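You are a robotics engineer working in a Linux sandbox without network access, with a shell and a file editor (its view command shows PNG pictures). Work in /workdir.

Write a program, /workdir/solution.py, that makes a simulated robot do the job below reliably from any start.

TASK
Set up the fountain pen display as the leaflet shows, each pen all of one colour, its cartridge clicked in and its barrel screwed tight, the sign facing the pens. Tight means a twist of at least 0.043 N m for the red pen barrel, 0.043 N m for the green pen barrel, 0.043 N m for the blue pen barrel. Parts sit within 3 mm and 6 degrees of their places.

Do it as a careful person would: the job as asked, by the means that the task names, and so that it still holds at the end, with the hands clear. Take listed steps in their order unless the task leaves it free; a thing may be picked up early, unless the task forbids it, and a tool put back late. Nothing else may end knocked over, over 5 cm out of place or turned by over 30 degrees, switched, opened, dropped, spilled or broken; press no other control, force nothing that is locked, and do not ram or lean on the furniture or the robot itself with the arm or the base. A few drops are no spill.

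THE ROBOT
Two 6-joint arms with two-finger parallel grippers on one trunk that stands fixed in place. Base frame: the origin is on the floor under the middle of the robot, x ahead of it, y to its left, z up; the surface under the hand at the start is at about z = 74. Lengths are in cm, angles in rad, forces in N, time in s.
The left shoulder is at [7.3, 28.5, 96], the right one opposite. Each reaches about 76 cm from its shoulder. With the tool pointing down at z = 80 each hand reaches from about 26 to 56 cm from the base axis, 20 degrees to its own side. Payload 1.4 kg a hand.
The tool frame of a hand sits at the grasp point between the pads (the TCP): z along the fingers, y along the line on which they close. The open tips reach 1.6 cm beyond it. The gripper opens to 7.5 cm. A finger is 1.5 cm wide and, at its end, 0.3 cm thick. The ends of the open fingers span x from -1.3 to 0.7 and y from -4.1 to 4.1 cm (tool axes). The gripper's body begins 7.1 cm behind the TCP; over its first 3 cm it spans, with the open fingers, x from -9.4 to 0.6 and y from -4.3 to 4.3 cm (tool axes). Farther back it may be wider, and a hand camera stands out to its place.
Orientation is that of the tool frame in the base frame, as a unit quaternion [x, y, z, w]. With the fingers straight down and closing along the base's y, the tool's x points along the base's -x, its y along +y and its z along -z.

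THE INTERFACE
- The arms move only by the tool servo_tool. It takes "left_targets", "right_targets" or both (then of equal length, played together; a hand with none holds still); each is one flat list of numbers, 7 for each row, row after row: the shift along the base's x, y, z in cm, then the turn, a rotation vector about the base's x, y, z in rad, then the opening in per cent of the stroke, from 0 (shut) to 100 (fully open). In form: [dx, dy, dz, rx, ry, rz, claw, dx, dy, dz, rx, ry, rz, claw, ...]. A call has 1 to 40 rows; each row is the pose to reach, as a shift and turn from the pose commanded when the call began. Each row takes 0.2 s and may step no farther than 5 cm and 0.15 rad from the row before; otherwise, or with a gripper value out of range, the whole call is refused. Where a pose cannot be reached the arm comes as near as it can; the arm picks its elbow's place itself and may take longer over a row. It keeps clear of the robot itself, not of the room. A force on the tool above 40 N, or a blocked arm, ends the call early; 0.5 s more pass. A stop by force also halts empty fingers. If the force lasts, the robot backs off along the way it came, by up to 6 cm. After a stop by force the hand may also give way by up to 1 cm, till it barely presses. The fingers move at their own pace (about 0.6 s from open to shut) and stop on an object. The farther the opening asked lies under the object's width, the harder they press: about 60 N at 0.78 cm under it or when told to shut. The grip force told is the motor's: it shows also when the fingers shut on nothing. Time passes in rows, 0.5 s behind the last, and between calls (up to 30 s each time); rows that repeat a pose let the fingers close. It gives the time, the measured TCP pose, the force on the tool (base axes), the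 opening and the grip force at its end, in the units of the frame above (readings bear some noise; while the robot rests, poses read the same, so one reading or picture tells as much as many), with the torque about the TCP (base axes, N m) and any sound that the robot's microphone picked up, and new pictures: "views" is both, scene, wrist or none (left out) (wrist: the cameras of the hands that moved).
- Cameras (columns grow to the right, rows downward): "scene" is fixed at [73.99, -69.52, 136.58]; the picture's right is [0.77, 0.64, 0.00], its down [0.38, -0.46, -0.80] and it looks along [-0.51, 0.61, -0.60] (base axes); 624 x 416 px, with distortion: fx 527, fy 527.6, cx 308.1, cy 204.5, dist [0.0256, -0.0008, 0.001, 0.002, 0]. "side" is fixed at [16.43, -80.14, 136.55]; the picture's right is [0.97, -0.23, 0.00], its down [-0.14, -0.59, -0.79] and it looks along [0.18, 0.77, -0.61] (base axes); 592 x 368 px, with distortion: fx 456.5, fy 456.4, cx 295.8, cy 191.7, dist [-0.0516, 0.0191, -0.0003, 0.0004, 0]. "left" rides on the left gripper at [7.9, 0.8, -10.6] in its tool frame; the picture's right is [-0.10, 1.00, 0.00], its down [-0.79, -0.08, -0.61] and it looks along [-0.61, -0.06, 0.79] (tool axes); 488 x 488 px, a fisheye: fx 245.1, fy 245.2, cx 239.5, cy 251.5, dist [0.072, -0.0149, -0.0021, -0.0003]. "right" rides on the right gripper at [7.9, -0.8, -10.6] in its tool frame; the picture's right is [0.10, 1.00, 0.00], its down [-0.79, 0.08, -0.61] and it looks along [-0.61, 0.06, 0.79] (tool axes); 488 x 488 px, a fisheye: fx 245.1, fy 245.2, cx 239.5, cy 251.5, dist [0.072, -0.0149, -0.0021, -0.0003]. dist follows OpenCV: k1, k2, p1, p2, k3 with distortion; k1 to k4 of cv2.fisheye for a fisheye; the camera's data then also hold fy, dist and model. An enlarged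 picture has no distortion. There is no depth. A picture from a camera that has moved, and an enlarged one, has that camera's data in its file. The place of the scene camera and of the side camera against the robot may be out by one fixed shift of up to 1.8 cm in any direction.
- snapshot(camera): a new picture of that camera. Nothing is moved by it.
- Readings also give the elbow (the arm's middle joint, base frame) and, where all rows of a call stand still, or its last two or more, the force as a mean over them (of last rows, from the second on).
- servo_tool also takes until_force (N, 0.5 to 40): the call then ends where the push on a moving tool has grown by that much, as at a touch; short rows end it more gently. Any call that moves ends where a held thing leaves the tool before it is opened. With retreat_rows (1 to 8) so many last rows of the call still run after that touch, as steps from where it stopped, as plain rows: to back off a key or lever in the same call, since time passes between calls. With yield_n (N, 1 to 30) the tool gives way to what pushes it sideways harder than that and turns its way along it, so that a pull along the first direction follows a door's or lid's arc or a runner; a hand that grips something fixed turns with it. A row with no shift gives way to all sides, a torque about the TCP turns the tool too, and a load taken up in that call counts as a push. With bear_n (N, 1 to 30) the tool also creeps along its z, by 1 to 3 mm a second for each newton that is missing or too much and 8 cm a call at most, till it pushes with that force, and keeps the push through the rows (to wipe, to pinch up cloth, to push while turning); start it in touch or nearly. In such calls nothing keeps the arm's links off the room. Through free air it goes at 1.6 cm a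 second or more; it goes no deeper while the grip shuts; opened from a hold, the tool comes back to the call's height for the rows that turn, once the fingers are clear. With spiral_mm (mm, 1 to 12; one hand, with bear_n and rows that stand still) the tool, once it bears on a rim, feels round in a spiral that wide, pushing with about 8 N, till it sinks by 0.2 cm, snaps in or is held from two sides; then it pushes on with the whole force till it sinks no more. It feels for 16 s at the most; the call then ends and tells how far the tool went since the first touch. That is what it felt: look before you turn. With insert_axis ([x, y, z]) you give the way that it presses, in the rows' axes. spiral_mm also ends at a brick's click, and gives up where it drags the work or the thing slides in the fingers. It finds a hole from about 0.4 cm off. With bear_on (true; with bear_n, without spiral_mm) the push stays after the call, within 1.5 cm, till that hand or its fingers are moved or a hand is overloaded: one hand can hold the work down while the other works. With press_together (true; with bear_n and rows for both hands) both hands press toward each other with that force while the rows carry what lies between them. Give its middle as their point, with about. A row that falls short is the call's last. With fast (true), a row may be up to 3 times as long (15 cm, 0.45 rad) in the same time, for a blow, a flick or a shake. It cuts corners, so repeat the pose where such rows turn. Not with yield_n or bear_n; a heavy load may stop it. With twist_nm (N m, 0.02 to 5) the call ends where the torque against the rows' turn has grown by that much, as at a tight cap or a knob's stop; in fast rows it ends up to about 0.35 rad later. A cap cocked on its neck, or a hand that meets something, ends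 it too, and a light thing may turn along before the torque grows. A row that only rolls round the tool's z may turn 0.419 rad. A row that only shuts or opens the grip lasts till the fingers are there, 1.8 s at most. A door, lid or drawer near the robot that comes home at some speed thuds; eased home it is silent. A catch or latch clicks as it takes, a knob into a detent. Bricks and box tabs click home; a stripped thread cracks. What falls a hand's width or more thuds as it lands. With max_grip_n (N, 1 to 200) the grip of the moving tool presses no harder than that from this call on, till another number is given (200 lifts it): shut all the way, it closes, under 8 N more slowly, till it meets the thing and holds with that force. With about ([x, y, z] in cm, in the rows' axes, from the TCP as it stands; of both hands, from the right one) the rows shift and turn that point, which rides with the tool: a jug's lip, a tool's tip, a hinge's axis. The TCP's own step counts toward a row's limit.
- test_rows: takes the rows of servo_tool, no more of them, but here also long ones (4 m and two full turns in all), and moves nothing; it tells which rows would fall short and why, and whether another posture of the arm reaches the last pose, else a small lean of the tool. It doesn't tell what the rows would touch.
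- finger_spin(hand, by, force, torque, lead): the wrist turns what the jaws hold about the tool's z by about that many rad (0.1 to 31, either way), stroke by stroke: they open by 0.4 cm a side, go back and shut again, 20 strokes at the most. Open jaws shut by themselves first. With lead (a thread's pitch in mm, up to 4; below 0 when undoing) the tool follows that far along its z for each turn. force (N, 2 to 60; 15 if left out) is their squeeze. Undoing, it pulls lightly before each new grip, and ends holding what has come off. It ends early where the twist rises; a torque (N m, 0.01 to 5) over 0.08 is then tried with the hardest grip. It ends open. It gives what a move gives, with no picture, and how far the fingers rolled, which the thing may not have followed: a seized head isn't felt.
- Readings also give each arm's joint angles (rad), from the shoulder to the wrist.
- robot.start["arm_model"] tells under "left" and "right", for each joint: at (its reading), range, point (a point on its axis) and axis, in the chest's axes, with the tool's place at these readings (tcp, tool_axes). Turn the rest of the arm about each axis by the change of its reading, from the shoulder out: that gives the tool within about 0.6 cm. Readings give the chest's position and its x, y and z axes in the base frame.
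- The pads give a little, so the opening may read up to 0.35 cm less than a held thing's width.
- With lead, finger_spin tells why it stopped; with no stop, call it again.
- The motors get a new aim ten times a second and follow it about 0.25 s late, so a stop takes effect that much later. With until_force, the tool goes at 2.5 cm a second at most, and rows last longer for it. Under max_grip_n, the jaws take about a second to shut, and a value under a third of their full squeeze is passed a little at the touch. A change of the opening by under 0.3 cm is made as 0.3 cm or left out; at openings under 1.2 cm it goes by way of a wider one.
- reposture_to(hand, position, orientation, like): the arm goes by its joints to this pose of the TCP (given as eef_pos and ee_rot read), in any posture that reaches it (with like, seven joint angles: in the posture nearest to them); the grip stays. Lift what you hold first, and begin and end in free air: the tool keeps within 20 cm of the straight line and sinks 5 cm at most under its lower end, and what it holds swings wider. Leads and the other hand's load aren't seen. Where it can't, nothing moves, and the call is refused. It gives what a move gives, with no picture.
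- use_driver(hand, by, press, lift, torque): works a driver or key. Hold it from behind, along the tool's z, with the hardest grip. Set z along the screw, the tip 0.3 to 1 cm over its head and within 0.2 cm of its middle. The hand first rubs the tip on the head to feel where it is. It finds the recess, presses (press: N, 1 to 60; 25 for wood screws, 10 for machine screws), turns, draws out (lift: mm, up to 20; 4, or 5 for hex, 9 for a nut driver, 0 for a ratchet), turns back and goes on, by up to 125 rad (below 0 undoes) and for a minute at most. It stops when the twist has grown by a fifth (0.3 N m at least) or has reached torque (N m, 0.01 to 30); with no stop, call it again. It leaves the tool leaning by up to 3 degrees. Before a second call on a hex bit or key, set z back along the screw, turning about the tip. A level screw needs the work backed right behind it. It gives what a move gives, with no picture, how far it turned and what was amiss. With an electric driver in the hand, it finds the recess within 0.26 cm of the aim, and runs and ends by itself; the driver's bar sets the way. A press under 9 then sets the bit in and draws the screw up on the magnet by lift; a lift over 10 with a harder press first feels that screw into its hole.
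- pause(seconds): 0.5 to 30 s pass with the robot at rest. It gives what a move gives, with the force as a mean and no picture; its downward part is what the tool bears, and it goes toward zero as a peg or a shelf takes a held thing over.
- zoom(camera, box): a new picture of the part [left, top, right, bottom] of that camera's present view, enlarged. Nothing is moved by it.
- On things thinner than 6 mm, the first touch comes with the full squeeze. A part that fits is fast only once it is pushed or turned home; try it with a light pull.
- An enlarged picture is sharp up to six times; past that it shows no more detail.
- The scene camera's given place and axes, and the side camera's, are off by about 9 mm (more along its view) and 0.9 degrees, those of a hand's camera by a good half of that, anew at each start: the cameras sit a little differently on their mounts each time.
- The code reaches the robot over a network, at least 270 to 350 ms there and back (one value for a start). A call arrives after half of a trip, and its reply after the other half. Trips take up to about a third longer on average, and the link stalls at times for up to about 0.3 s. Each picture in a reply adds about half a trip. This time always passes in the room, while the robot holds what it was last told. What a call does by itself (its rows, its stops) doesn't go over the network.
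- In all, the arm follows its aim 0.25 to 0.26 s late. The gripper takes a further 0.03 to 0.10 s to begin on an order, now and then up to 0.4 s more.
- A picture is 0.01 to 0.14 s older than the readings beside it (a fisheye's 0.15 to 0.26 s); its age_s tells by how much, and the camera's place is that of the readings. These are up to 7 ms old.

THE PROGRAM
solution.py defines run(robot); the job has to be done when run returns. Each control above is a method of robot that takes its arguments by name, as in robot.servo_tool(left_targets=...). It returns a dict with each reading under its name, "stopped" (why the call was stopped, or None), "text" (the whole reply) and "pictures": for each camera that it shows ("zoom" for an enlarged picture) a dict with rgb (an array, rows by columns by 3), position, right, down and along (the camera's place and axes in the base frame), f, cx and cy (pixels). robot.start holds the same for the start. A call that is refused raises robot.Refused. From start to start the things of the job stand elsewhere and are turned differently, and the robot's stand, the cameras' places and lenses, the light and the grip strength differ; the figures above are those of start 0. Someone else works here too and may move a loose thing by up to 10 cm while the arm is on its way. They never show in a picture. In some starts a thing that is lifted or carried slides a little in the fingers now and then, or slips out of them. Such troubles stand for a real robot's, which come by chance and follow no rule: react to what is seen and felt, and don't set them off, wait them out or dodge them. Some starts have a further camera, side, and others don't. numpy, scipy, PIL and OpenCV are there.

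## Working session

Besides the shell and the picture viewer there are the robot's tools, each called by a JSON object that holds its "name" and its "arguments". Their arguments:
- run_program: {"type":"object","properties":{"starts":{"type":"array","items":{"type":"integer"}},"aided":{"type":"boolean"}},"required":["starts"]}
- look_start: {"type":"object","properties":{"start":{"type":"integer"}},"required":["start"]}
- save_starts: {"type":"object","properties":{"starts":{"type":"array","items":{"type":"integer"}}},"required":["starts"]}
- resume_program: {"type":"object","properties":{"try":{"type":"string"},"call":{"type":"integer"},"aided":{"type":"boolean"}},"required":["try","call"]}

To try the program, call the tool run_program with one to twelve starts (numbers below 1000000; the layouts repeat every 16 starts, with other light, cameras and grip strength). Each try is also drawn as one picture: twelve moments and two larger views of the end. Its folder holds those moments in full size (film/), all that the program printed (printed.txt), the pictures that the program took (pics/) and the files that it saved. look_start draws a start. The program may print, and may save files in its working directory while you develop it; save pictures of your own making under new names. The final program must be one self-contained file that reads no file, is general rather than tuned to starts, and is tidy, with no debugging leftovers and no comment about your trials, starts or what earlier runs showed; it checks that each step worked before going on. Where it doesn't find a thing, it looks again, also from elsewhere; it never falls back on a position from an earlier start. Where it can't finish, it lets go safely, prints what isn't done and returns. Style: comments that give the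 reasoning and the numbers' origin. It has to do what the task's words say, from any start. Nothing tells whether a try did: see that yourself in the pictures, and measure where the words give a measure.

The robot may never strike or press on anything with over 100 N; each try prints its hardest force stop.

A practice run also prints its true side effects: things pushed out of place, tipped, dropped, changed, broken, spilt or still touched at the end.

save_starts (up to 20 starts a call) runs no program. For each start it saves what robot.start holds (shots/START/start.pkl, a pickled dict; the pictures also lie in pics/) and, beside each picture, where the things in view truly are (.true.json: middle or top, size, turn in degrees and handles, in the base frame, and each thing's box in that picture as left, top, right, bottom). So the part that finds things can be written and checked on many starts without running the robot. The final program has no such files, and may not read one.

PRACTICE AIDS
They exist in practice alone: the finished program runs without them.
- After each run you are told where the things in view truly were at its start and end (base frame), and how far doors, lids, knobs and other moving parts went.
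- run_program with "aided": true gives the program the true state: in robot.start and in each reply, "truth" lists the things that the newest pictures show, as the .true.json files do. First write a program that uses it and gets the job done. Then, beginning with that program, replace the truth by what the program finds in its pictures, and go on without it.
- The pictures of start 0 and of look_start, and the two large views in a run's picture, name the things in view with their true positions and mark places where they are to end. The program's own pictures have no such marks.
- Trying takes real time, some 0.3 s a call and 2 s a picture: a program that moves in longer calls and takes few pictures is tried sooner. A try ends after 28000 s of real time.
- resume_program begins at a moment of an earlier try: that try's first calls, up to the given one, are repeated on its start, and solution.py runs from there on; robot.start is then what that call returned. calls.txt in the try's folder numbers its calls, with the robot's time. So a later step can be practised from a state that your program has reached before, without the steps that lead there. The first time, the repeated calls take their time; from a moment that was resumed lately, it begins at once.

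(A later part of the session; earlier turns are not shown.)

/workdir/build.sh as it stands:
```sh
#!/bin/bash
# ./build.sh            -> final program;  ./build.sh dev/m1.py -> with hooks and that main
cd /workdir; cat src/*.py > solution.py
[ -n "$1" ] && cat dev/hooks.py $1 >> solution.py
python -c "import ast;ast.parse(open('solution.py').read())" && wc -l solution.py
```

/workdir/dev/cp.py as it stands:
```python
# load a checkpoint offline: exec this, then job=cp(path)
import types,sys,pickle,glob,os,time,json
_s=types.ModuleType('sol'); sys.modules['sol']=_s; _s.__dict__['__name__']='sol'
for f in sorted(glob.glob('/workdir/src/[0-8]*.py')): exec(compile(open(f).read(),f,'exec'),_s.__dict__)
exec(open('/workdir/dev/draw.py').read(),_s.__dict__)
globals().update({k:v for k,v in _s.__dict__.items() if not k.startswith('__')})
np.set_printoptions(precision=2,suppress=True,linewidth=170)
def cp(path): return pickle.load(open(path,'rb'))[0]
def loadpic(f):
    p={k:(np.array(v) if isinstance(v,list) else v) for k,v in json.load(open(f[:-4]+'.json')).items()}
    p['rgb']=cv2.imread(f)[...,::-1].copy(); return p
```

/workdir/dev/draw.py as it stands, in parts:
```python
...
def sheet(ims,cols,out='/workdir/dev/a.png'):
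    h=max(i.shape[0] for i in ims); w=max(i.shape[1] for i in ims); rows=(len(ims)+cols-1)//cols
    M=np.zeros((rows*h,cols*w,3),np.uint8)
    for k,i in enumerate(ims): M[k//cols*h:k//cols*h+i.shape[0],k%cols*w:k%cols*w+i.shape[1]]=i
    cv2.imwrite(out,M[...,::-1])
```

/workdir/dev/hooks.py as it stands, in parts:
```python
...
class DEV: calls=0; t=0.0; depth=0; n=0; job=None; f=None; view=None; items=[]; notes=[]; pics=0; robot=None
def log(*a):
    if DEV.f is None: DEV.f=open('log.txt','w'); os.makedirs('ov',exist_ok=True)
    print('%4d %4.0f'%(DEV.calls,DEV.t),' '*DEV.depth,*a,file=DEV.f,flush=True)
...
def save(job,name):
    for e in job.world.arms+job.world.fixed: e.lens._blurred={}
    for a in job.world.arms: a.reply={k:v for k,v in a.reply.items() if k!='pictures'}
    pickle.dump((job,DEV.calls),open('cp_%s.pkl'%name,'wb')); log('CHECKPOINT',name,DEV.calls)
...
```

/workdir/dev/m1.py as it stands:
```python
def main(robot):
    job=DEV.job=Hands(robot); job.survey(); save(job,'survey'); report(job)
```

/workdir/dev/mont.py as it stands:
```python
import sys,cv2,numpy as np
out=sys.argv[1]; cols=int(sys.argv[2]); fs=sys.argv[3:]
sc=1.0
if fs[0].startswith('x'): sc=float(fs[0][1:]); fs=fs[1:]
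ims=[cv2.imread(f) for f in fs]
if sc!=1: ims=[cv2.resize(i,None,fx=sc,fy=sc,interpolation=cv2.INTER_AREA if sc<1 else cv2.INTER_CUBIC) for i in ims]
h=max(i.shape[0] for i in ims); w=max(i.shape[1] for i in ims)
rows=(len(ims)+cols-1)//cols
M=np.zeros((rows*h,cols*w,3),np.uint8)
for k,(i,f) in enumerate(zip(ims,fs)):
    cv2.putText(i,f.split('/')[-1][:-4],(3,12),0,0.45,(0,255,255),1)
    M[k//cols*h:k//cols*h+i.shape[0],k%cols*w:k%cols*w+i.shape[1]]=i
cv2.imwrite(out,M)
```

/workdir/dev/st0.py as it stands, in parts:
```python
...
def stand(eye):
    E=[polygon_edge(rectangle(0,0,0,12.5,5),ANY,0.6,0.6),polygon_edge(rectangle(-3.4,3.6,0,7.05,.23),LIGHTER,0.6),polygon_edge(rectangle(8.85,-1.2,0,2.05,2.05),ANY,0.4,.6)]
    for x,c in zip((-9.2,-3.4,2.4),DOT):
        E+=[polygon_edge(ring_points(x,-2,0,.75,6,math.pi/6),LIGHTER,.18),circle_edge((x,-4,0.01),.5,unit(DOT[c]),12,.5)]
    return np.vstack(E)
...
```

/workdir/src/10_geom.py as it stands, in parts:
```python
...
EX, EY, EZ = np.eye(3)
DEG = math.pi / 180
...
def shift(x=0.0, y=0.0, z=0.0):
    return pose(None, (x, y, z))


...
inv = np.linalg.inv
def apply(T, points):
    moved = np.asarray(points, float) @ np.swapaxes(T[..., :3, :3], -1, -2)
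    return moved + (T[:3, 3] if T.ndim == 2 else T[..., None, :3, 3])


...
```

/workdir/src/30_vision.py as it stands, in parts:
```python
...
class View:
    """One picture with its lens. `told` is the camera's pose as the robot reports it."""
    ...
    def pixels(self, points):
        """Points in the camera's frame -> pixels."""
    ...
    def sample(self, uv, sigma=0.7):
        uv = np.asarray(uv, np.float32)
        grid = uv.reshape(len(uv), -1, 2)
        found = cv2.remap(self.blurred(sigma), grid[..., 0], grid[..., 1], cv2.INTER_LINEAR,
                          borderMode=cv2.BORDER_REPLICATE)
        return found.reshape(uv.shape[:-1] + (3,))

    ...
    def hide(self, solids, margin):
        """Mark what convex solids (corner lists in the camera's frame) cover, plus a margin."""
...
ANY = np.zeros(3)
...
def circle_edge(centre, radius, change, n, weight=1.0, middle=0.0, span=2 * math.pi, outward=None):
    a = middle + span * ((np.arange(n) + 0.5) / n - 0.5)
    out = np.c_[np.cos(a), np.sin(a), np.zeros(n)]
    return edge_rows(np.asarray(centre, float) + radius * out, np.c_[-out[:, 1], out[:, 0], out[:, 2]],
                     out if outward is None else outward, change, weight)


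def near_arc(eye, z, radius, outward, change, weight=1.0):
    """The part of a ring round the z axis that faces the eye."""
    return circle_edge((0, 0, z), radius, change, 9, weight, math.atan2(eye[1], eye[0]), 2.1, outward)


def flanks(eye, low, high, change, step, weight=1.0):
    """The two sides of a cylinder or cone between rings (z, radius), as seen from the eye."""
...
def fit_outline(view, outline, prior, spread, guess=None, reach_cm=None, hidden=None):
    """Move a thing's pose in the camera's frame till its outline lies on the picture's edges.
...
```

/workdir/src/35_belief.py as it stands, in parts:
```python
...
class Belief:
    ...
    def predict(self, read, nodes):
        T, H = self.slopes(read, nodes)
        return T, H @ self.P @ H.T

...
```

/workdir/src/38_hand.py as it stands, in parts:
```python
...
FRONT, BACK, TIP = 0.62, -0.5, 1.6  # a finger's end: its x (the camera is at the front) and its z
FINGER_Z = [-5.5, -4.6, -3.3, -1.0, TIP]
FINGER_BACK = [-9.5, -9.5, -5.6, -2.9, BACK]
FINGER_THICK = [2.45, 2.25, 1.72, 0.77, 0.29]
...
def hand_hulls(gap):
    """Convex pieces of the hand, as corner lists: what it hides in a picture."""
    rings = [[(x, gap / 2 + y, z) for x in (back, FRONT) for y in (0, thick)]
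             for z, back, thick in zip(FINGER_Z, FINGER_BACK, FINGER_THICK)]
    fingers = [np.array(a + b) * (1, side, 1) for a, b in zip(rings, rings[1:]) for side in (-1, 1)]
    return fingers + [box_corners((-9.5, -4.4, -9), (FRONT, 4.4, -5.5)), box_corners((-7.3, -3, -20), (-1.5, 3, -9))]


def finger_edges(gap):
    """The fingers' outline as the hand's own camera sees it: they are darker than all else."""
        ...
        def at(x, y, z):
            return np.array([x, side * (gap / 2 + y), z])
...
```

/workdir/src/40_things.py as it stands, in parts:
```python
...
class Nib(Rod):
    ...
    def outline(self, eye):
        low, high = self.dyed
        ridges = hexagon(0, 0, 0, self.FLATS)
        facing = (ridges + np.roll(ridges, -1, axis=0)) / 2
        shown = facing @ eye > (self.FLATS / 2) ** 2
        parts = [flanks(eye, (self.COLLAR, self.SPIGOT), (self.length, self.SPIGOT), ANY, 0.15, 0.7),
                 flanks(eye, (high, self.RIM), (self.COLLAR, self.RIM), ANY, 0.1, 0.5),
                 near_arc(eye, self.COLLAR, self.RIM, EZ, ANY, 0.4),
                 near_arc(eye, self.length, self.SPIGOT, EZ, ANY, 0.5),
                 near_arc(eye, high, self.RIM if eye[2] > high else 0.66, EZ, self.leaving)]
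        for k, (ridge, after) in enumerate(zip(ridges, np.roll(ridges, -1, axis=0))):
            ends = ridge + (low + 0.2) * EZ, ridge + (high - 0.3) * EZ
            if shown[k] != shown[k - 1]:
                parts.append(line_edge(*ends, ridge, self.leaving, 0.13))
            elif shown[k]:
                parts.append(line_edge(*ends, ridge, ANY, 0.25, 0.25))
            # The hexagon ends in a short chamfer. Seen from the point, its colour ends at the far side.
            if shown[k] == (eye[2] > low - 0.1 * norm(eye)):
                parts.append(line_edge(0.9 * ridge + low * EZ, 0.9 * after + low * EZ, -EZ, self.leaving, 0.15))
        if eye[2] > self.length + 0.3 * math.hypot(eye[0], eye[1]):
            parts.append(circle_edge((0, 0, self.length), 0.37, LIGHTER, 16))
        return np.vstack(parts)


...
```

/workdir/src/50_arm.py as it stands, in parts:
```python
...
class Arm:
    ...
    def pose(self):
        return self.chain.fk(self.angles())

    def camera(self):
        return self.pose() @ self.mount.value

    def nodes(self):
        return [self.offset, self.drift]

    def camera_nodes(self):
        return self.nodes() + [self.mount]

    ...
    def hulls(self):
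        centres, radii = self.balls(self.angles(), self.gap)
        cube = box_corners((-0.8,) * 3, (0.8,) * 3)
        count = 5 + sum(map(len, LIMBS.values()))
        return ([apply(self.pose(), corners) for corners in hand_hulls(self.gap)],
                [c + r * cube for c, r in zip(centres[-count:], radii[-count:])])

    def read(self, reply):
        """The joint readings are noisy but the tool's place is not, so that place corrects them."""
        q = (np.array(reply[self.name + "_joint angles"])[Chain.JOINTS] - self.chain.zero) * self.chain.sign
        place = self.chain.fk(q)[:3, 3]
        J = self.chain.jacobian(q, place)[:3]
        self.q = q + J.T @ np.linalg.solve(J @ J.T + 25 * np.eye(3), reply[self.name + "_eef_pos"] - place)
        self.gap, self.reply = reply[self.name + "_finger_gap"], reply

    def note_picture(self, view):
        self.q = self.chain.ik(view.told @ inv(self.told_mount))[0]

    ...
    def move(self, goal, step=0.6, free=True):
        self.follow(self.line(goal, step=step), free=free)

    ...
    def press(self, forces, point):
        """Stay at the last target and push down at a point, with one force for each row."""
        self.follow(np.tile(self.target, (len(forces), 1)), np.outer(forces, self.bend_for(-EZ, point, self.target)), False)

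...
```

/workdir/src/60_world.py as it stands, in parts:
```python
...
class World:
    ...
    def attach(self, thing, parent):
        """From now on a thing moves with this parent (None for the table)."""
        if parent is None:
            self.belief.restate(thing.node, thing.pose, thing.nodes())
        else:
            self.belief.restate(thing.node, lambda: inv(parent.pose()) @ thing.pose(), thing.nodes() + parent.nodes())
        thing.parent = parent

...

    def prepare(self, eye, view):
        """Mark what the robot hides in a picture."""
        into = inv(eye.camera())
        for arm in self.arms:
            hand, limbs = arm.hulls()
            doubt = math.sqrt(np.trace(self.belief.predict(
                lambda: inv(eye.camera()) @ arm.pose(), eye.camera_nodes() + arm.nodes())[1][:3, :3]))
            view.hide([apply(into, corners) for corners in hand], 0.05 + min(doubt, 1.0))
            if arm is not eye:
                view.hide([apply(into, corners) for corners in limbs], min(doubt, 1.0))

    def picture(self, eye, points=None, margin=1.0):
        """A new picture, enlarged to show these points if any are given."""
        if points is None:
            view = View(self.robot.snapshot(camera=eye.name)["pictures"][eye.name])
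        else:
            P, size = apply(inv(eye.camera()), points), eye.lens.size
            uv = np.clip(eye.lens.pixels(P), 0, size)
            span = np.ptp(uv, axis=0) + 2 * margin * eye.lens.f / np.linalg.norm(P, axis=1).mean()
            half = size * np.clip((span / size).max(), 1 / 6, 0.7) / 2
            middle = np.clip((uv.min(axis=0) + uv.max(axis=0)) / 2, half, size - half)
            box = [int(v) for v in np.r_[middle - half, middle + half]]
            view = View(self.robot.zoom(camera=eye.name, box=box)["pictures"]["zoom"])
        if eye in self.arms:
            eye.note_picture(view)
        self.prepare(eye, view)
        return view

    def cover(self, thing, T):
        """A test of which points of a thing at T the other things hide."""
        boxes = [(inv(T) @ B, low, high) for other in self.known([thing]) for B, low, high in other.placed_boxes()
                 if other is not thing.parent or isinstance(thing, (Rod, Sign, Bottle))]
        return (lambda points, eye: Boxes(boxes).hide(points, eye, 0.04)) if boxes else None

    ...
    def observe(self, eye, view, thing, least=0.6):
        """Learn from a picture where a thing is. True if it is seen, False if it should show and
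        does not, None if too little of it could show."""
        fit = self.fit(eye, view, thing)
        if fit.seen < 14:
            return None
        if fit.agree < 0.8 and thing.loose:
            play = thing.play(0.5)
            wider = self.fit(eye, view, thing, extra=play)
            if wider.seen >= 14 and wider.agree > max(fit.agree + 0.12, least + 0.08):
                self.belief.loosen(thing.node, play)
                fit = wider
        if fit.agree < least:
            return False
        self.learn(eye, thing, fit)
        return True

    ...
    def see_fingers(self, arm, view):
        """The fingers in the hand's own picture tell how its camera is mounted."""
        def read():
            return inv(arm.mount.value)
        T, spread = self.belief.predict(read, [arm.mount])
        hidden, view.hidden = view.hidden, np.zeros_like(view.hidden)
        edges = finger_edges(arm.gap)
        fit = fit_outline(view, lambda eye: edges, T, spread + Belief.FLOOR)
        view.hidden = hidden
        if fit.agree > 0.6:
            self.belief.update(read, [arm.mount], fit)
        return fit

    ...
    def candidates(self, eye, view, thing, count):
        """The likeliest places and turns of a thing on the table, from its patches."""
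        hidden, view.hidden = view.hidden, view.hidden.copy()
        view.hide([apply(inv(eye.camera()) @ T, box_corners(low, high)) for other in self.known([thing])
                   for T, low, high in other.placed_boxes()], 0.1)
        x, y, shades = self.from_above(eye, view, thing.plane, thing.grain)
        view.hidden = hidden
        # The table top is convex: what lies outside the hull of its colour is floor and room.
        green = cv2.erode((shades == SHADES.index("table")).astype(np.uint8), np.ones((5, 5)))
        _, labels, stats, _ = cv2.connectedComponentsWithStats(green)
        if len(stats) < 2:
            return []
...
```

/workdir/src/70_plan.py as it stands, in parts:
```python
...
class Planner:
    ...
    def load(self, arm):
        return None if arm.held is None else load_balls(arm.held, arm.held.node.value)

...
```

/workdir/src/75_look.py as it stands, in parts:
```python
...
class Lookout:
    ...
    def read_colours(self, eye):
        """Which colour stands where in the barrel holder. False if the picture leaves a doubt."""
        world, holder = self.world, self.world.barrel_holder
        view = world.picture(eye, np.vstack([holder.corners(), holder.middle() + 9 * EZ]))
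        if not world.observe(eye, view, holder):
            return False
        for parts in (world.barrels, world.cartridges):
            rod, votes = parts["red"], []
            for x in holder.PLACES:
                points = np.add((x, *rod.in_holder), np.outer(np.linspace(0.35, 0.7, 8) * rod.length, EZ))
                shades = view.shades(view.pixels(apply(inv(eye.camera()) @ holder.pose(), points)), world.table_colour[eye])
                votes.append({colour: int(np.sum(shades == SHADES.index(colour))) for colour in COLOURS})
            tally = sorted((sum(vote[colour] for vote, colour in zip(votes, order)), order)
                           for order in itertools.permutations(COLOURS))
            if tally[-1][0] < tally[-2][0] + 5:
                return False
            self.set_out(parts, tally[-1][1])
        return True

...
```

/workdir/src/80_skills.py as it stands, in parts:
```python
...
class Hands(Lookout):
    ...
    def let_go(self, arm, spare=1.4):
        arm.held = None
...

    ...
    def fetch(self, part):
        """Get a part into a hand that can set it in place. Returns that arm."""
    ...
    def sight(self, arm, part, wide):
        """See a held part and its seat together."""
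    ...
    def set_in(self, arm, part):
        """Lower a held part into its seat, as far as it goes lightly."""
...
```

```bash
cd /workdir && cat > dev/m2.py <<'EOF'
def main(robot):
    job=DEV.job=load('/workdir/runs/011_start0/cp_survey.pkl',robot); job.planner.failures=[]
    w=job.world
    nib=w.nibs['red']
    arm=job.fetch(nib); save(job,'fetched')
    job.set_in(arm,nib); save(job,'in')
    arm.press([2,4,6,6],nib.pose()[:3,3]); job.sight(arm,nib,True)
    log('rel',inv(w.stand.pose())@nib.pose())
    arm.press([4,2,0,0],nib.pose()[:3,3])
    w.attach(nib,w.stand); job.let_go(arm); arm.move(shift(z=3)@arm.pose(),0.5)
    job.sight(arm,nib,True)
    log('rel',inv(w.stand.pose())@nib.pose()); save(job,'nib1')
EOF
./build.sh dev/m2.py; cat > dev/L <<'EOF'
#!/bin/bash
# dev/L [run] [from-pattern]: the log of a run, short
d=$(ls -d /workdir/runs/${1:-}* | tail -1); echo $d
if [ -n "$2" ]; then sed -n "/$2/,\$p" $d/log.txt; else cat $d/log.txt; fi | grep -v '  = \|^  File\|^    .*[~^]\{3\}\|^    try: return' | sed 's/  */ /g;s/\[ /[/g;s/ \]/]/g;s/\. / /g;s/\.\]/]/g' | cut -c1-170
EOF
chmod +x dev/L
```

```text
2153 solution.py
```

{"name": "resume_program", "arguments": {"try": "011_start0", "call": 51}}

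```text
start 0: the program ran to its end; ended at 139 s after 13 calls; force stops 0; side effects: wj unit red is still touched; picture: runs/013_start0/film.png
truly, at the start (base frame, cm): wooden pen stand middle [44.3, -6.9, 76.0], turned 69.0 degrees; red nib unit middle [27.9, 26.2, 74.7], turned 131.0 degrees; green nib unit middle [21.9, -2.6, 74.7], turned -111.0 degrees; blue nib unit middle [50.8, 26.6, 74.7], turned -18.0 degrees; header sign middle [43.5, 25.0, 80.6], turned -101.0 degrees; square ink bottle middle [30.3, -7.1, 76.8], turned -156.0 degrees; red ink cartridge middle [29.9, -40.4, 76.9], turned -88.0 degrees; red pen barrel middle [35.7, -35.0, 80.2], turned -88.0 degrees; green ink cartridge middle [29.6, -30.0, 76.9], turned -88.0 degrees; green pen barrel middle [35.6, -29.8, 80.2], turned -88.0 degrees; blue ink cartridge middle [29.7, -35.2, 76.9], turned -88.0 degrees; blue pen barrel middle [35.9, -40.2, 80.2], turned -88.0 degrees; barrel holder middle [32.7, -35.1, 75.8], turned -88.0 degrees; nib holder middle [39.9, 25.7, 75.9], turned -101.0 degrees; fountain pen leaflet middle [68.9, -10.6, 87.3], turned -87.0 degrees
truly, at the end (base frame, cm): wooden pen stand middle [44.3, -6.9, 76.0], turned 69.0 degrees; red nib unit middle [37.3, 9.7, 87.5], turned -54.0 degrees; green nib unit middle [21.9, -2.6, 74.7], turned -111.0 degrees; blue nib unit middle [50.8, 26.6, 74.7], turned -18.0 degrees; header sign middle [43.5, 25.0, 80.6], turned -101.0 degrees; square ink bottle middle [30.3, -7.1, 76.8], turned -156.0 degrees; red ink cartridge middle [29.9, -40.4, 76.9], turned -88.0 degrees; red pen barrel middle [35.7, -35.0, 80.2], turned -88.0 degrees; green ink cartridge middle [29.6, -30.0, 76.9], turned -88.0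 degrees; green pen barrel middle [35.6, -29.8, 80.2], turned -88.0 degrees; blue ink cartridge middle [29.7, -35.2, 76.9], turned -88.0 degrees; blue pen barrel middle [35.9, -40.2, 80.2], turned -88.0 degrees; nib holder middle [39.9, 25.7, 75.9], turned -101.0 degrees; fountain pen leaflet middle [68.9, -10.6, 87.3], turned -87.0 degrees; barrel holder middle [32.7, -35.1, 75.8], turned -88.0 degrees
EXC Trouble('the red nib unit is not where it was')
calls 64 pics 5 t 139 cpu 2
```

```bash
cd /workdir && dev/L 013 | head -50; python dev/mont.py dev/a.png 3 x0.8 runs/013_start0/ov/*.jpg
```

```text
/workdir/runs/013_start0
 51 0 > fetch red nib unit
 51 0 > pick left red nib unit grip(tilt -90 w 1.26 span 1.68 c 0.4) 3.18
 52 111 left 21 rows at [27.3 25.9 81.2] miss mm [0.7 -1 -0.7] q [-5 8 -4 -3 -2 -7]
 53 111 left sees red nib unit 0.85/109 su 2.0 d [-2 -1.1 0.2] r [1.3 -1.8 0.3]
 53 111 > close_in left [0 0 1.6] 0.25
 54 114 left 8 rows at [27.3 26.1 77.8] miss mm [0.9 0.5 0.4] q [3 1 -3 2 -2 2]
 55 114 left sees red nib unit 0.85/125 su 1.1 d [-0.5 -0.2 0.2] r [0.1 -0.1 -0.1]
 56 117 left 7 rows at [27.2 26.1 75.5] miss mm [-0.2 0.7 3.5] q [2 -18 -1 20 -1 0]
 56 117 > shut_on left red nib unit 1.26 45
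 57 120 left grip (0, 45) -> gap 1.22 force 43.6
 58 123 left 10 rows at [27 26.3 80.1] miss mm [-1.2 1.2 -1] q [3 0 6 -3 0 3]
 58 123 > check_hold left
 59 123 left sees red nib unit 0.83/89 su 2.3 d [-0.1 -2 -1.1] r [0.3 0.1 0.4]
 59 123 > hand_over left red nib unit
 60 130 left 29 rows at [37.1 10.2 88.1] miss mm [0.8 1.7 1.2] q [6 -6 5 -4 3 6]
 60 130 > check_hold left
 61 130 left sees stand 1.00/18 su 1.5 d [2.4 -2.1 1.5] r [0.5 -0.1 -0]
 61 130 left sees nib holder 0.91/28 su 0.8 d [-0.1 -0.1 0.2] r [-0 -0 -0]
 61 130 left sees red nib unit 0.89/89 su 1.2 d [-0 -0.1 0.1] r [-0.2 0.2 0.5]
 63 139 right 33 rows at [28.9 5.5 89.6] miss mm [-0.8 -1.1 -0.5] q [0 -5 5 5 -3 6]
 64 139 right MISSES red nib unit 0.58/29
 64 139 Traceback (most recent call last):
 try: main(Spy(robot))
 arm=job.fetch(nib); save(job,'fetched')
 self.hand_over(arm, part)
 self.insist_on(taker, part)
 raise Trouble(f"the {part.name} is not where it was")
sol.Trouble: the red nib unit is not where it was
```

View /workdir/dev/a.png

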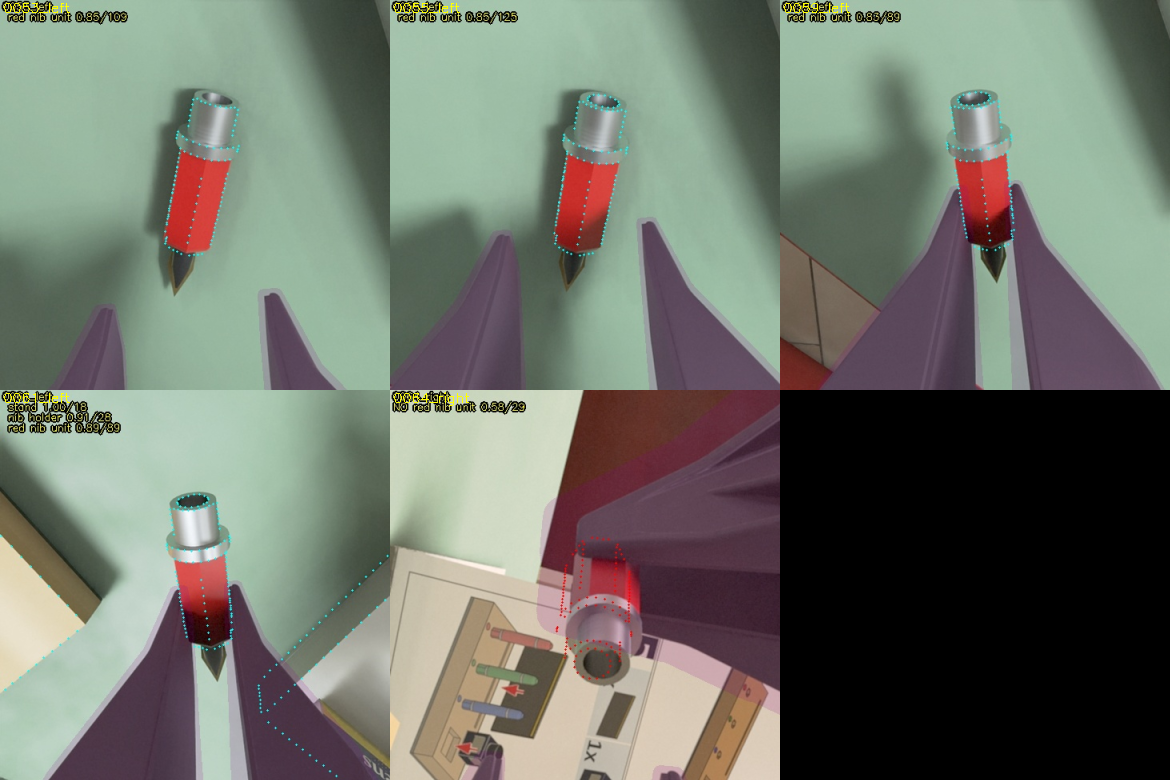

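```bash
cd /workdir && cat > dev/ed.py <<'EOF'
def sub(p,*pairs):
    import glob
    p=glob.glob('/workdir/src/%s*'%p)[0] if not p.startswith('/') else p
    s=open(p).read()
    for a,b in zip(pairs[::2],pairs[1::2]):
        assert s.count(a)==1,(p,s.count(a),a)
        s=s.replace(a,b)
    open(p,'w').write(s)
def between(p,a,b,new):
    import glob
    p=glob.glob('/workdir/src/%s*'%p)[0]; s=open(p).read()
    assert s.count(a)==1,(p,s.count(a),a)
    i=s.index(a); j=s.index(b,i+1) if b else len(s)
    open(p,'w').write(s[:i]+new+s[j:])
EOF
python - <<'EOF'
exec(open('/workdir/dev/ed.py').read())
sub('38','''    rings = [[(x, gap / 2 + y, z) for x in (back, FRONT) for y in (0, thick)]
             for z, back, thick in zip(FINGER_Z, FINGER_BACK, FINGER_THICK)]
''','''    rings = [[(x, gap / 2 + y, z) for x in (np.interp(z, FINGER_Z, FINGER_BACK), FRONT)
              for y in (0, np.interp(z, FINGER_Z, FINGER_THICK))] for z in (-5.5, -4.6, -3.3, -2.1, -1, -0.1, 0.8, TIP)]
''')
between('60','    def prepare(self','    def picture(','''    def prepare(self, eye, view, holder=None):
        """Mark what the robot hides in a picture, but for the hand that holds what is looked at."""
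        into = inv(eye.camera())
        view.hidden[:] = 0
        for arm in self.arms:
            hand, limbs = arm.hulls()
            doubt = math.sqrt(np.trace(self.belief.predict(
                lambda: inv(eye.camera()) @ arm.pose(), eye.camera_nodes() + arm.nodes())[1][:3, :3]))
            if arm is not holder:
                view.hide([apply(into, corners) for corners in hand], 0.05 + min(doubt, 1.0))
            if arm is not eye:
                view.hide([apply(into, corners) for corners in limbs], min(doubt, 1.0))

''')
sub('60','''            eye.note_picture(view)
        self.prepare(eye, view)
''','''            eye.note_picture(view)
''','''                 if other is not thing.parent or isinstance(thing, (Rod, Sign, Bottle))]
''','''                 if other is not thing.parent or isinstance(thing, Part)]
        if thing.known and thing.parent in self.arms:
            boxes += [(inv(thing.node.value), hull.min(axis=0), hull.max(axis=0)) for hull in hand_hulls(thing.parent.gap)]
''','''        fit = self.fit(eye, view, thing)
        if fit.seen < 14:''','''        self.prepare(eye, view, thing.parent)
        fit = self.fit(eye, view, thing)
        if fit.seen < 14:''','''        hidden, view.hidden = view.hidden, np.zeros_like(view.hidden)
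        edges = finger_edges(arm.gap)
        fit = fit_outline(view, lambda eye: edges, T, spread + Belief.FLOOR)
        view.hidden = hidden
''','''        view.hidden[:] = 0
        edges = finger_edges(arm.gap)
        fit = fit_outline(view, lambda eye: edges, T, spread + Belief.FLOOR)
''','''        hidden, view.hidden = view.hidden, view.hidden.copy()
''','''        self.prepare(eye, view)
''','''        view.hidden = hidden
        # The table top''','''        self.prepare(eye, view)
        # The table top''')
sub('30','''def near_arc(eye, z, radius, outward, change, weight=1.0):
    """The part of a ring round the z axis that faces the eye."""
    return circle_edge((0, 0, z), radius, change, 9, weight, math.atan2(eye[1], eye[0]), 2.1, outward)
''','''def near_arc(eye, z, radius, outward, change, weight=1.0, span=2.1):
    """The part of a ring round the z axis that faces the eye."""
    return circle_edge((0, 0, z), radius, change, round(4.3 * span), weight, math.atan2(eye[1], eye[0]), span, outward)
''')
sub('40','''        parts = [flanks(eye, (self.COLLAR, self.SPIGOT), (self.length, self.SPIGOT), ANY, 0.15, 0.7),
                 flanks(eye, (high, self.RIM), (self.COLLAR, self.RIM), ANY, 0.1, 0.5),
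                 near_arc(eye, self.COLLAR, self.RIM, EZ, ANY, 0.4),
                 near_arc(eye, self.length, self.SPIGOT, EZ, ANY, 0.5),
''','''        above = eye[2] > self.length + 0.3 * math.hypot(eye[0], eye[1])
        parts = [flanks(eye, (self.COLLAR, self.SPIGOT), (self.length, self.SPIGOT), ANY, 0.15, 0.7),
                 flanks(eye, (high, self.RIM), (self.COLLAR, self.RIM), ANY, 0.1, 0.5),
                 near_arc(eye, self.COLLAR, self.RIM, None if above else EZ, ANY, 0.4, 4.0 if above else 2.1),
                 near_arc(eye, self.length, self.SPIGOT, None if above else EZ, ANY, 0.5, 6.2 if above else 2.1),
''','''        if eye[2] > self.length + 0.3 * math.hypot(eye[0], eye[1]):
            parts.append(circle''','''        if above:
            parts.append(circle''')
sub('75','''        if not world.observe(eye, view, holder):
            return False
        for parts''','''        if not world.observe(eye, view, holder):
            return False
        for parts''')
EOF
./build.sh dev/m2.py
```

```text
2157 solution.py
```

{"name": "resume_program", "arguments": {"try": "011_start0", "call": 51}}

```text
start 0: the program ran to its end; ended at 194 s after 50 calls; force stops 0; side effects: none; picture: runs/014_start0/film.png
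truly, at the start (base frame, cm): wooden pen stand middle [44.3, -6.9, 76.0], turned 69.0 degrees; red nib unit middle [27.9, 26.2, 74.7], turned 131.0 degrees; green nib unit middle [21.9, -2.6, 74.7], turned -111.0 degrees; blue nib unit middle [50.8, 26.6, 74.7], turned -18.0 degrees; header sign middle [43.5, 25.0, 80.6], turned -101.0 degrees; square ink bottle middle [30.3, -7.1, 76.8], turned -156.0 degrees; red ink cartridge middle [29.9, -40.4, 76.9], turned -88.0 degrees; red pen barrel middle [35.7, -35.0, 80.2], turned -88.0 degrees; green ink cartridge middle [29.6, -30.0, 76.9], turned -88.0 degrees; green pen barrel middle [35.6, -29.8, 80.2], turned -88.0 degrees; blue ink cartridge middle [29.7, -35.2, 76.9], turned -88.0 degrees; blue pen barrel middle [35.9, -40.2, 80.2], turned -88.0 degrees; barrel holder middle [32.7, -35.1, 75.8], turned -88.0 degrees; nib holder middle [39.9, 25.7, 75.9], turned -101.0 degrees; fountain pen leaflet middle [68.9, -10.6, 87.3], turned -87.0 degrees
truly, at the end (base frame, cm): wooden pen stand middle [44.3, -6.9, 76.0], turned 69.0 degrees; red nib unit middle [42.8, -16.2, 77.8], turned 8.0 degrees; green nib unit middle [21.9, -2.6, 74.7], turned -111.0 degrees; blue nib unit middle [50.8, 26.6, 74.7], turned -18.0 degrees; header sign middle [43.5, 25.0, 80.6], turned -101.0 degrees; square ink bottle middle [30.3, -7.1, 76.8], turned -156.0 degrees; red ink cartridge middle [29.9, -40.4, 76.9], turned -88.0 degrees; red pen barrel middle [35.7, -35.0, 80.2], turned -88.0 degrees; green ink cartridge middle [29.6, -30.0, 76.9], turned -88.0 degrees; green pen barrel middle [35.6, -29.8, 80.2], turned -88.0 degrees; blue ink cartridge middle [29.7, -35.2, 76.9], turned -88.0 degrees; blue pen barrel middle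 [35.9, -40.2, 80.2], turned -88.0 degrees; barrel holder middle [32.7, -35.1, 75.8], turned -88.0 degrees; fountain pen leaflet middle [68.9, -10.6, 87.3], turned -87.0 degrees; nib holder middle [39.9, 25.7, 75.9], turned -101.0 degrees
calls 101 pics 25 t 193 cpu 4
```

```bash
cd /workdir && dev/L 014 hand_over | head -90; python dev/mont.py dev/a.png 4 x0.62 $(ls runs/014_start0/ov/*.jpg | tail -n +5 | head -12)
```

```text
/workdir/runs/014_start0
 59 123 > hand_over left red nib unit
 60 130 left 29 rows at [37.1 10.1 88] miss mm [0.8 1 0.5] q [5 -4 4 -5 4 4]
 60 130 > check_hold left
 61 130 left sees stand 1.00/18 su 1.5 d [2.4 -2 1.6] r [0.5 -0.1 -0]
 61 130 left sees nib holder 0.94/25 su 0.8 d [-0.1 -0.1 0.1] r [-0 -0 0]
 61 130 left sees red nib unit 0.70/133 su 0.9 d [0.2 -0.1 0.1] r [0.1 -0.1 -0.1]
 63 139 right 33 rows at [29.1 5.5 89.6] miss mm [-0.1 -1.5 -0.2] q [-1 -9 3 15 1 6]
 64 139 right sees red nib unit 0.76/131 su 1.4 d [1.8 0.9 -4.5] r [-1.6 -0.5 -4.4]
 64 139 > close_in right [-1.39 -0.66 0.44] 0.15
 65 142 right 8 rows at [32.4 7.2 89.1] miss mm [0.3 -0.1 0.6] q [-4 1 2 -9 -9 -1]
 66 142 right sees stand 0.97/38 su 1.7 d [-0 -1.8 -0.5] r [0.1 -0.1 0.1]
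 66 142 right sees red nib unit 0.86/134 su 1.1 d [0.2 0.4 -0.1] r [0.6 -0 0.1]
 67 145 right 7 rows at [32.3 7 89.1] miss mm [0.2 0 1.2] q [1 -4 -1 6 4 2]
 68 145 right MISSES stand 0.71/42
 68 145 right sees red nib unit 0.88/135 su 0.9 d [0 -0.2 -0] r [0 0 0.1]
 69 148 right 7 rows at [32.2 7 89.1] miss mm [-1.1 0 0.8] q [1 -2 4 -6 -3 -2]
 70 148 right MISSES stand 0.74/39
 70 148 right sees red nib unit 0.89/135 su 0.5 d [-0.1 0.1 0.1] r [0.1 -0 0]
 70 148 > close_in right [-1.56 -0.71 0.48] 0.12
 71 150 right 7 rows at [33.4 7.6 88.7] miss mm [0.6 0.7 0.6] q [-1 7 -1 -14 -3 0]
 72 150 right MISSES stand 0.65/46
 72 150 right sees red nib unit 0.91/135 su 1.5 d [1.2 -0.3 0.1] r [0 0.2 -0]
 72 150 > shut_on right red nib unit 1.11 45
 73 153 right grip (0, 45) -> gap 0.99 force 36.6
 73 153 > let_go left 1.00
 74 155 left grip (2.29,) -> gap 2.28 force 0.1
 75 158 left 11 rows at [38.2 10.5 92.8] miss mm [-1.3 -1.7 -1.7] q [-4 4 2 0 3 -7]
 75 158 > check_hold right
 76 158 right MISSES stand 0.76/63
 76 158 right sees red nib unit 0.86/113 su 1.6 d [0.4 -1.2 -0.9] r [-0.2 0.2 -1.6]
 76 158 CHECKPOINT fetched 76
 76 158 > set_in right red nib unit
 77 163 left 18 rows at [23 50.1 99] miss mm [0.3 1.2 0.5] q [2 7 -10 6 1 5]
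 78 169 right 27 rows at [41.8 -16.3 87.6] miss mm [0.8 0.3 3.2] q [1 -3 -9 9 2 -1]
 78 169 > check_hold right
 79 169 right sees stand 1.00/95 su 1.5 d [-1.5 0.2 1.1] r [-0.1 0.1 -0.1]
 79 169 right sees red nib unit 0.90/116 su 1.2 d [-0.1 -0 -0.1] r [-0.1 -0.1 -1.9]
 79 169 > sight right red nib unit True
 80 169 right sees barrel holder 0.90/25 su 1.0 d [-0.2 0.2 0] r [0 -0 0]
 80 169 right sees stand 1.00/295 su 1.6 d [-0.1 -0.1 -0] r [0 -0 0]
 80 169 right sees red nib unit 0.91/116 su 1.1 d [-0 -0 -0] r [0 0 -0.8]
 81 169 scene sees stand 1.00/249 su 1.3 d [0 0.1 -0] r [0 0 -0]
 81 169 scene sees red nib unit 0.95/72 su 1.5 d [-0.1 -0.2 0] r [-0 0 -0.8]
 82 169 side sees stand 1.00/186 su 1.5 d [3.9 -4.3 -6.2] r [-0.1 0.3 0.6]
 82 169 side sees red nib unit 0.92/102 su 0.8 d [-0.1 -0 0] r [0 -0 -0.4]
 82 169 > close_in right [0 0 1.5] 0.12
 83 174 right 6 rows at [41.7 -16.4 85.1] miss mm [-0.8 -0.4 -1.1] q [0 4 -1 4 1 0]
 83 174 > sight right red nib unit True
 84 174 right sees stand 1.00/266 su 0.9 d [0.3 0 -0.2] r [0 -0 0]
 84 174 right sees red nib unit 0.95/116 su 1.1 d [0 -0 -0] r [-0 0 -0.7]
 85 174 scene sees stand 1.00/177 su 0.7 d [0 0 -0] r [0 -0 -0]
 85 174 scene sees red nib unit 0.98/76 su 1.5 d [-0 -0 0] r [-0 0.1 -0.6]
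 86 174 side sees stand 1.00/165 su 0.8 d [0 0 0] r [0 0 0]
 86 174 side sees red nib unit 0.96/103 su 1.0 d [0 -0 0] r [0 0 -0.3]
 86 174 > close_in right [0 0 1.6] 0.08
 87 178 right 6 rows at [41.7 -16.4 83.3] miss mm [-0.8 -1 0.4] q [-1 -5 6 -2 2 0]
 87 178 > sight right red nib unit False
 88 178 right sees stand 1.00/73 su 1.5 d [-0.3 -0.6 0.3] r [0.1 0.1 -0.1]
 88 178 right sees red nib unit 0.94/116 su 1.0 d [-0 0 -0] r [-0 -0 -0.4]
 89 180 right 7 rows at [41.9 -16.3 83.2] miss mm [1.1 0.2 -0.2] q [-1 5 -7 3 -1 0]
 89 180 > sight right red nib unit False
 90 180 right sees stand 1.00/74 su 1.1 d [0.2 -0 -0.1] r [0 -0 0]
 90 180 right sees red nib unit 0.93/116 su 0.9 d [-0 0 -0] r [0 -0 -0.3]
 91 184 right 9 rows at [41.8 -16.3 81.6] miss mm [0.4 0.2 0.5] q [2 -1 -2 1 4 0]
 91 184 CHECKPOINT in 91
 92 186 right 4 rows at [41.7 -16.3 81.5] miss mm [-0.2 0.7 -0.6] q [1 1 2 -3 -2 3]
 92 186 > sight right red nib unit True
 93 186 right sees stand 1.00/211 su 2.2 d [-0.5 -1.3 0.4] r [0.1 0.1 -0]
 93 186 right sees red nib unit 0.90/80 su 0.7 d [-0 0 -0] r [-0 0 -0]
 94 186 scene sees stand 1.00/113 su 0.5 d [0 0 0] r [-0 -0 -0]
 94 186 scene sees red nib unit 0.95/39 su 0.7 d [-0 0 0] r [-0 0 -0.1]
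 95 186 side sees stand 1.00/110 su 0.4 d [0 0 0] r [0 -0 0]
 95 186 side sees red nib unit 0.97/67 su 0.6 d [0 -0 -0] r [-0 0 -0]
 95 186 rel [[-0.51 0.86 -0 -9.16]
 [-0.86 -0.51 -0 -1.99]
 [-0 0 1 -3.1]
 [0 0 0 1]]
 96 189 right 4 rows at [41.8 -16.3 81.6] miss mm [0 0.6 0.8] q [2 -1 -1 2 1 0]
 96 189 > let_go right
 97 190 right grip (2.3899999999999997,) -> gap 2.38 force 0.1
 98 193 right 6 rows at [41.5 -16.4 84.1] miss mm [-2.8 -0.6 -5] q [2 5 13 -10 2 0]
 98 193 > sight right red nib unit True
 99 193 right sees stand 1.00/202 su 0.7 d [-0 0.6 0] r [-0 -0.1 0]
 99 193 right sees red nib unit 0.91/115 su 1.8 d [-0.3 -0.4 -0.2] r [-0.1 0 -0]
 100 193 scene sees stand 1.00/133 su 0.5 d [0 0 -0] r [-0 -0 -0]
 100 193 scene sees red nib unit 0.97/109 su 1.0 d [-0 0.1 -0] r [0 0 -0.1]
 101 193 side sees stand 1.00/134 su 0.6 d [-0 0 0] r [0 0 0]
 101 193 side sees red nib unit 0.96/114 su 0.9 d [0.1 0 -0.1] r [-0 0 -0]
 101 193 rel [[-0.5 0.86 0 -9.19]
```

View /workdir/dev/a.png

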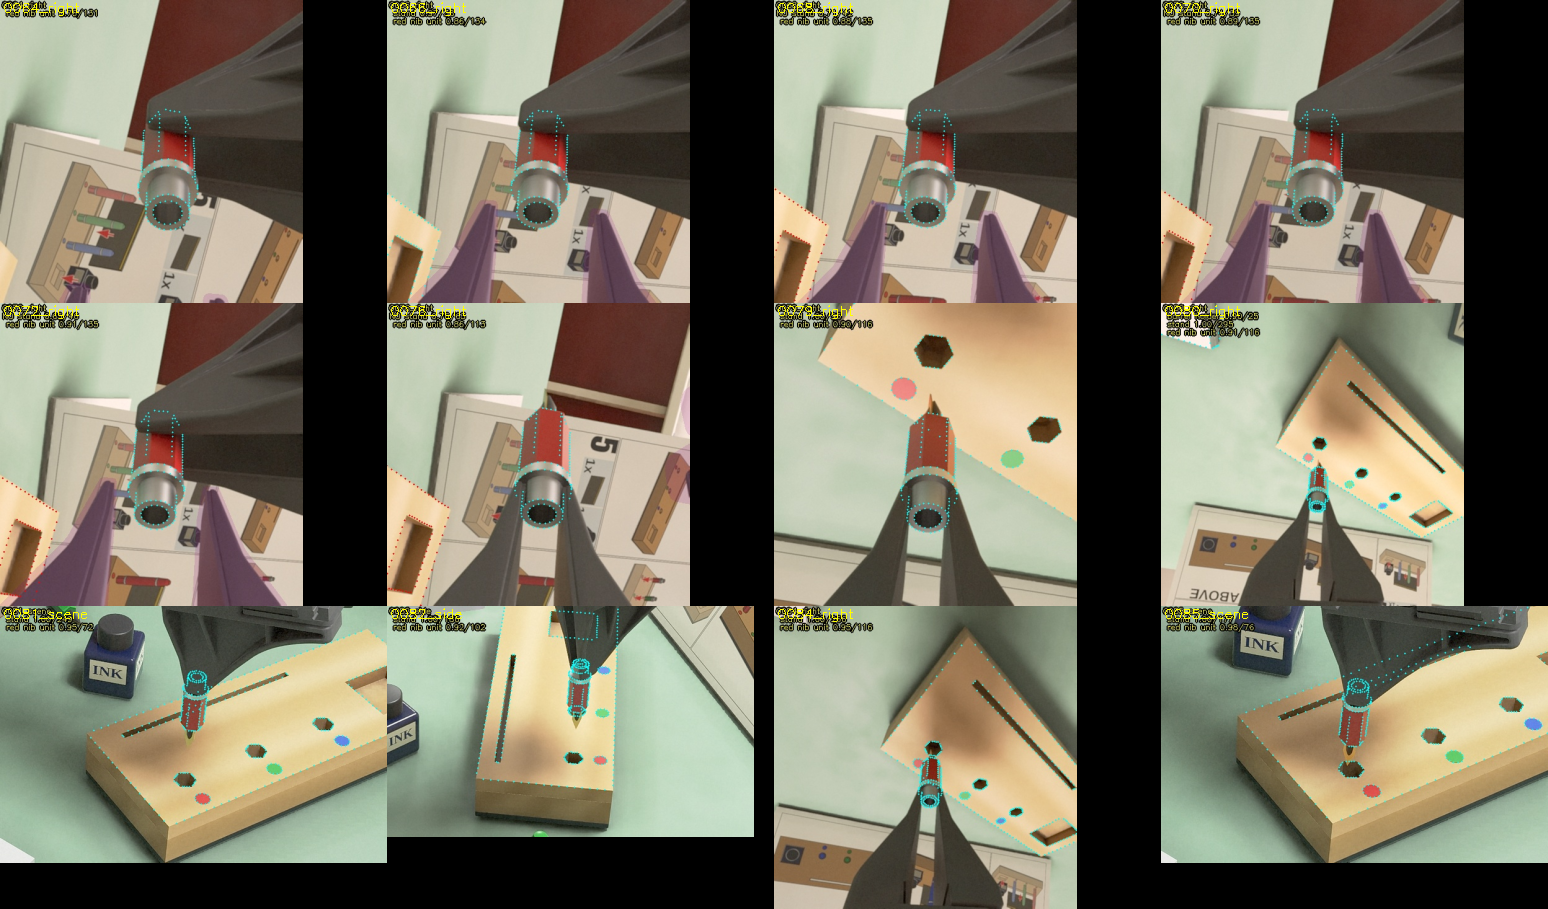

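```bash
cd /workdir && ls runs/014_start0/pics | grep png | tr '\n' ' '; cat >> dev/cp.py <<'EOF'
def fits(run):
    out=[]
    with open(run+'/fits.pkl','rb') as f:
        while True:
            try: out.append(pickle.load(f))
            except EOFError: return out
def pics(run):
    """tag -> file, by order"""
    tags=sorted(os.path.basename(f)[:-4] for f in glob.glob(run+'/ov/*.jpg')); fs=sorted(glob.glob(run+'/pics/*.png'))
    return dict(zip(tags,fs[len(fs)-len(tags):]))
EOF
cat > /tmp/a.py <<'EOF'
exec(open('/workdir/dev/cp.py').read())
run='runs/014_start0'; P=pics(run); ims=[]
for tag,name,T,ag,cam,par in fits(run):
    if 'nib unit' not in name: continue
    v=View(loadpic(P[tag])); eye=inv(T)[:3,3]; a0=math.atan2(eye[1],eye[0])
    a=a0+np.arange(-75,75,0.5)*DEG; z=np.arange(2.0,4.5,0.04)
    pts=np.stack(np.broadcast_arrays(0.727*np.cos(a)[None],0.727*np.sin(a)[None],z[::-1,None]),-1)
    im=v.sample(v.pixels(apply(T,pts)),0.5); im=np.clip(im*1.2,0,255).astype(np.uint8).copy()
    for k in range(-12,12):
        x=int(((30+60*k)*DEG-a[0])/DEG*2)
        if 0<=x<300: im[:8,x]=(0,255,255)
    cv2.putText(im,tag,(2,60),0,0.4,(255,255,0),1); ims.append(im)
sheet(ims,4)
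EOF
python /tmp/a.py
```

```text
066_zoom.png 069_zoom.png 071_zoom.png 076_zoom.png 079_zoom.png 083_zoom.png 085_zoom.png 087_zoom.png 090_zoom.png 092_zoom.png 097_zoom.png 101_zoom.png 102_zoom.png 103_zoom.png 104_zoom.png 106_zoom.png 107_zoom.png 108_zoom.png 110_zoom.png 113_zoom.png 116_zoom.png 117_zoom.png 118_zoom.png 123_zoom.png 124_zoom.png 125_zoom.png 
```

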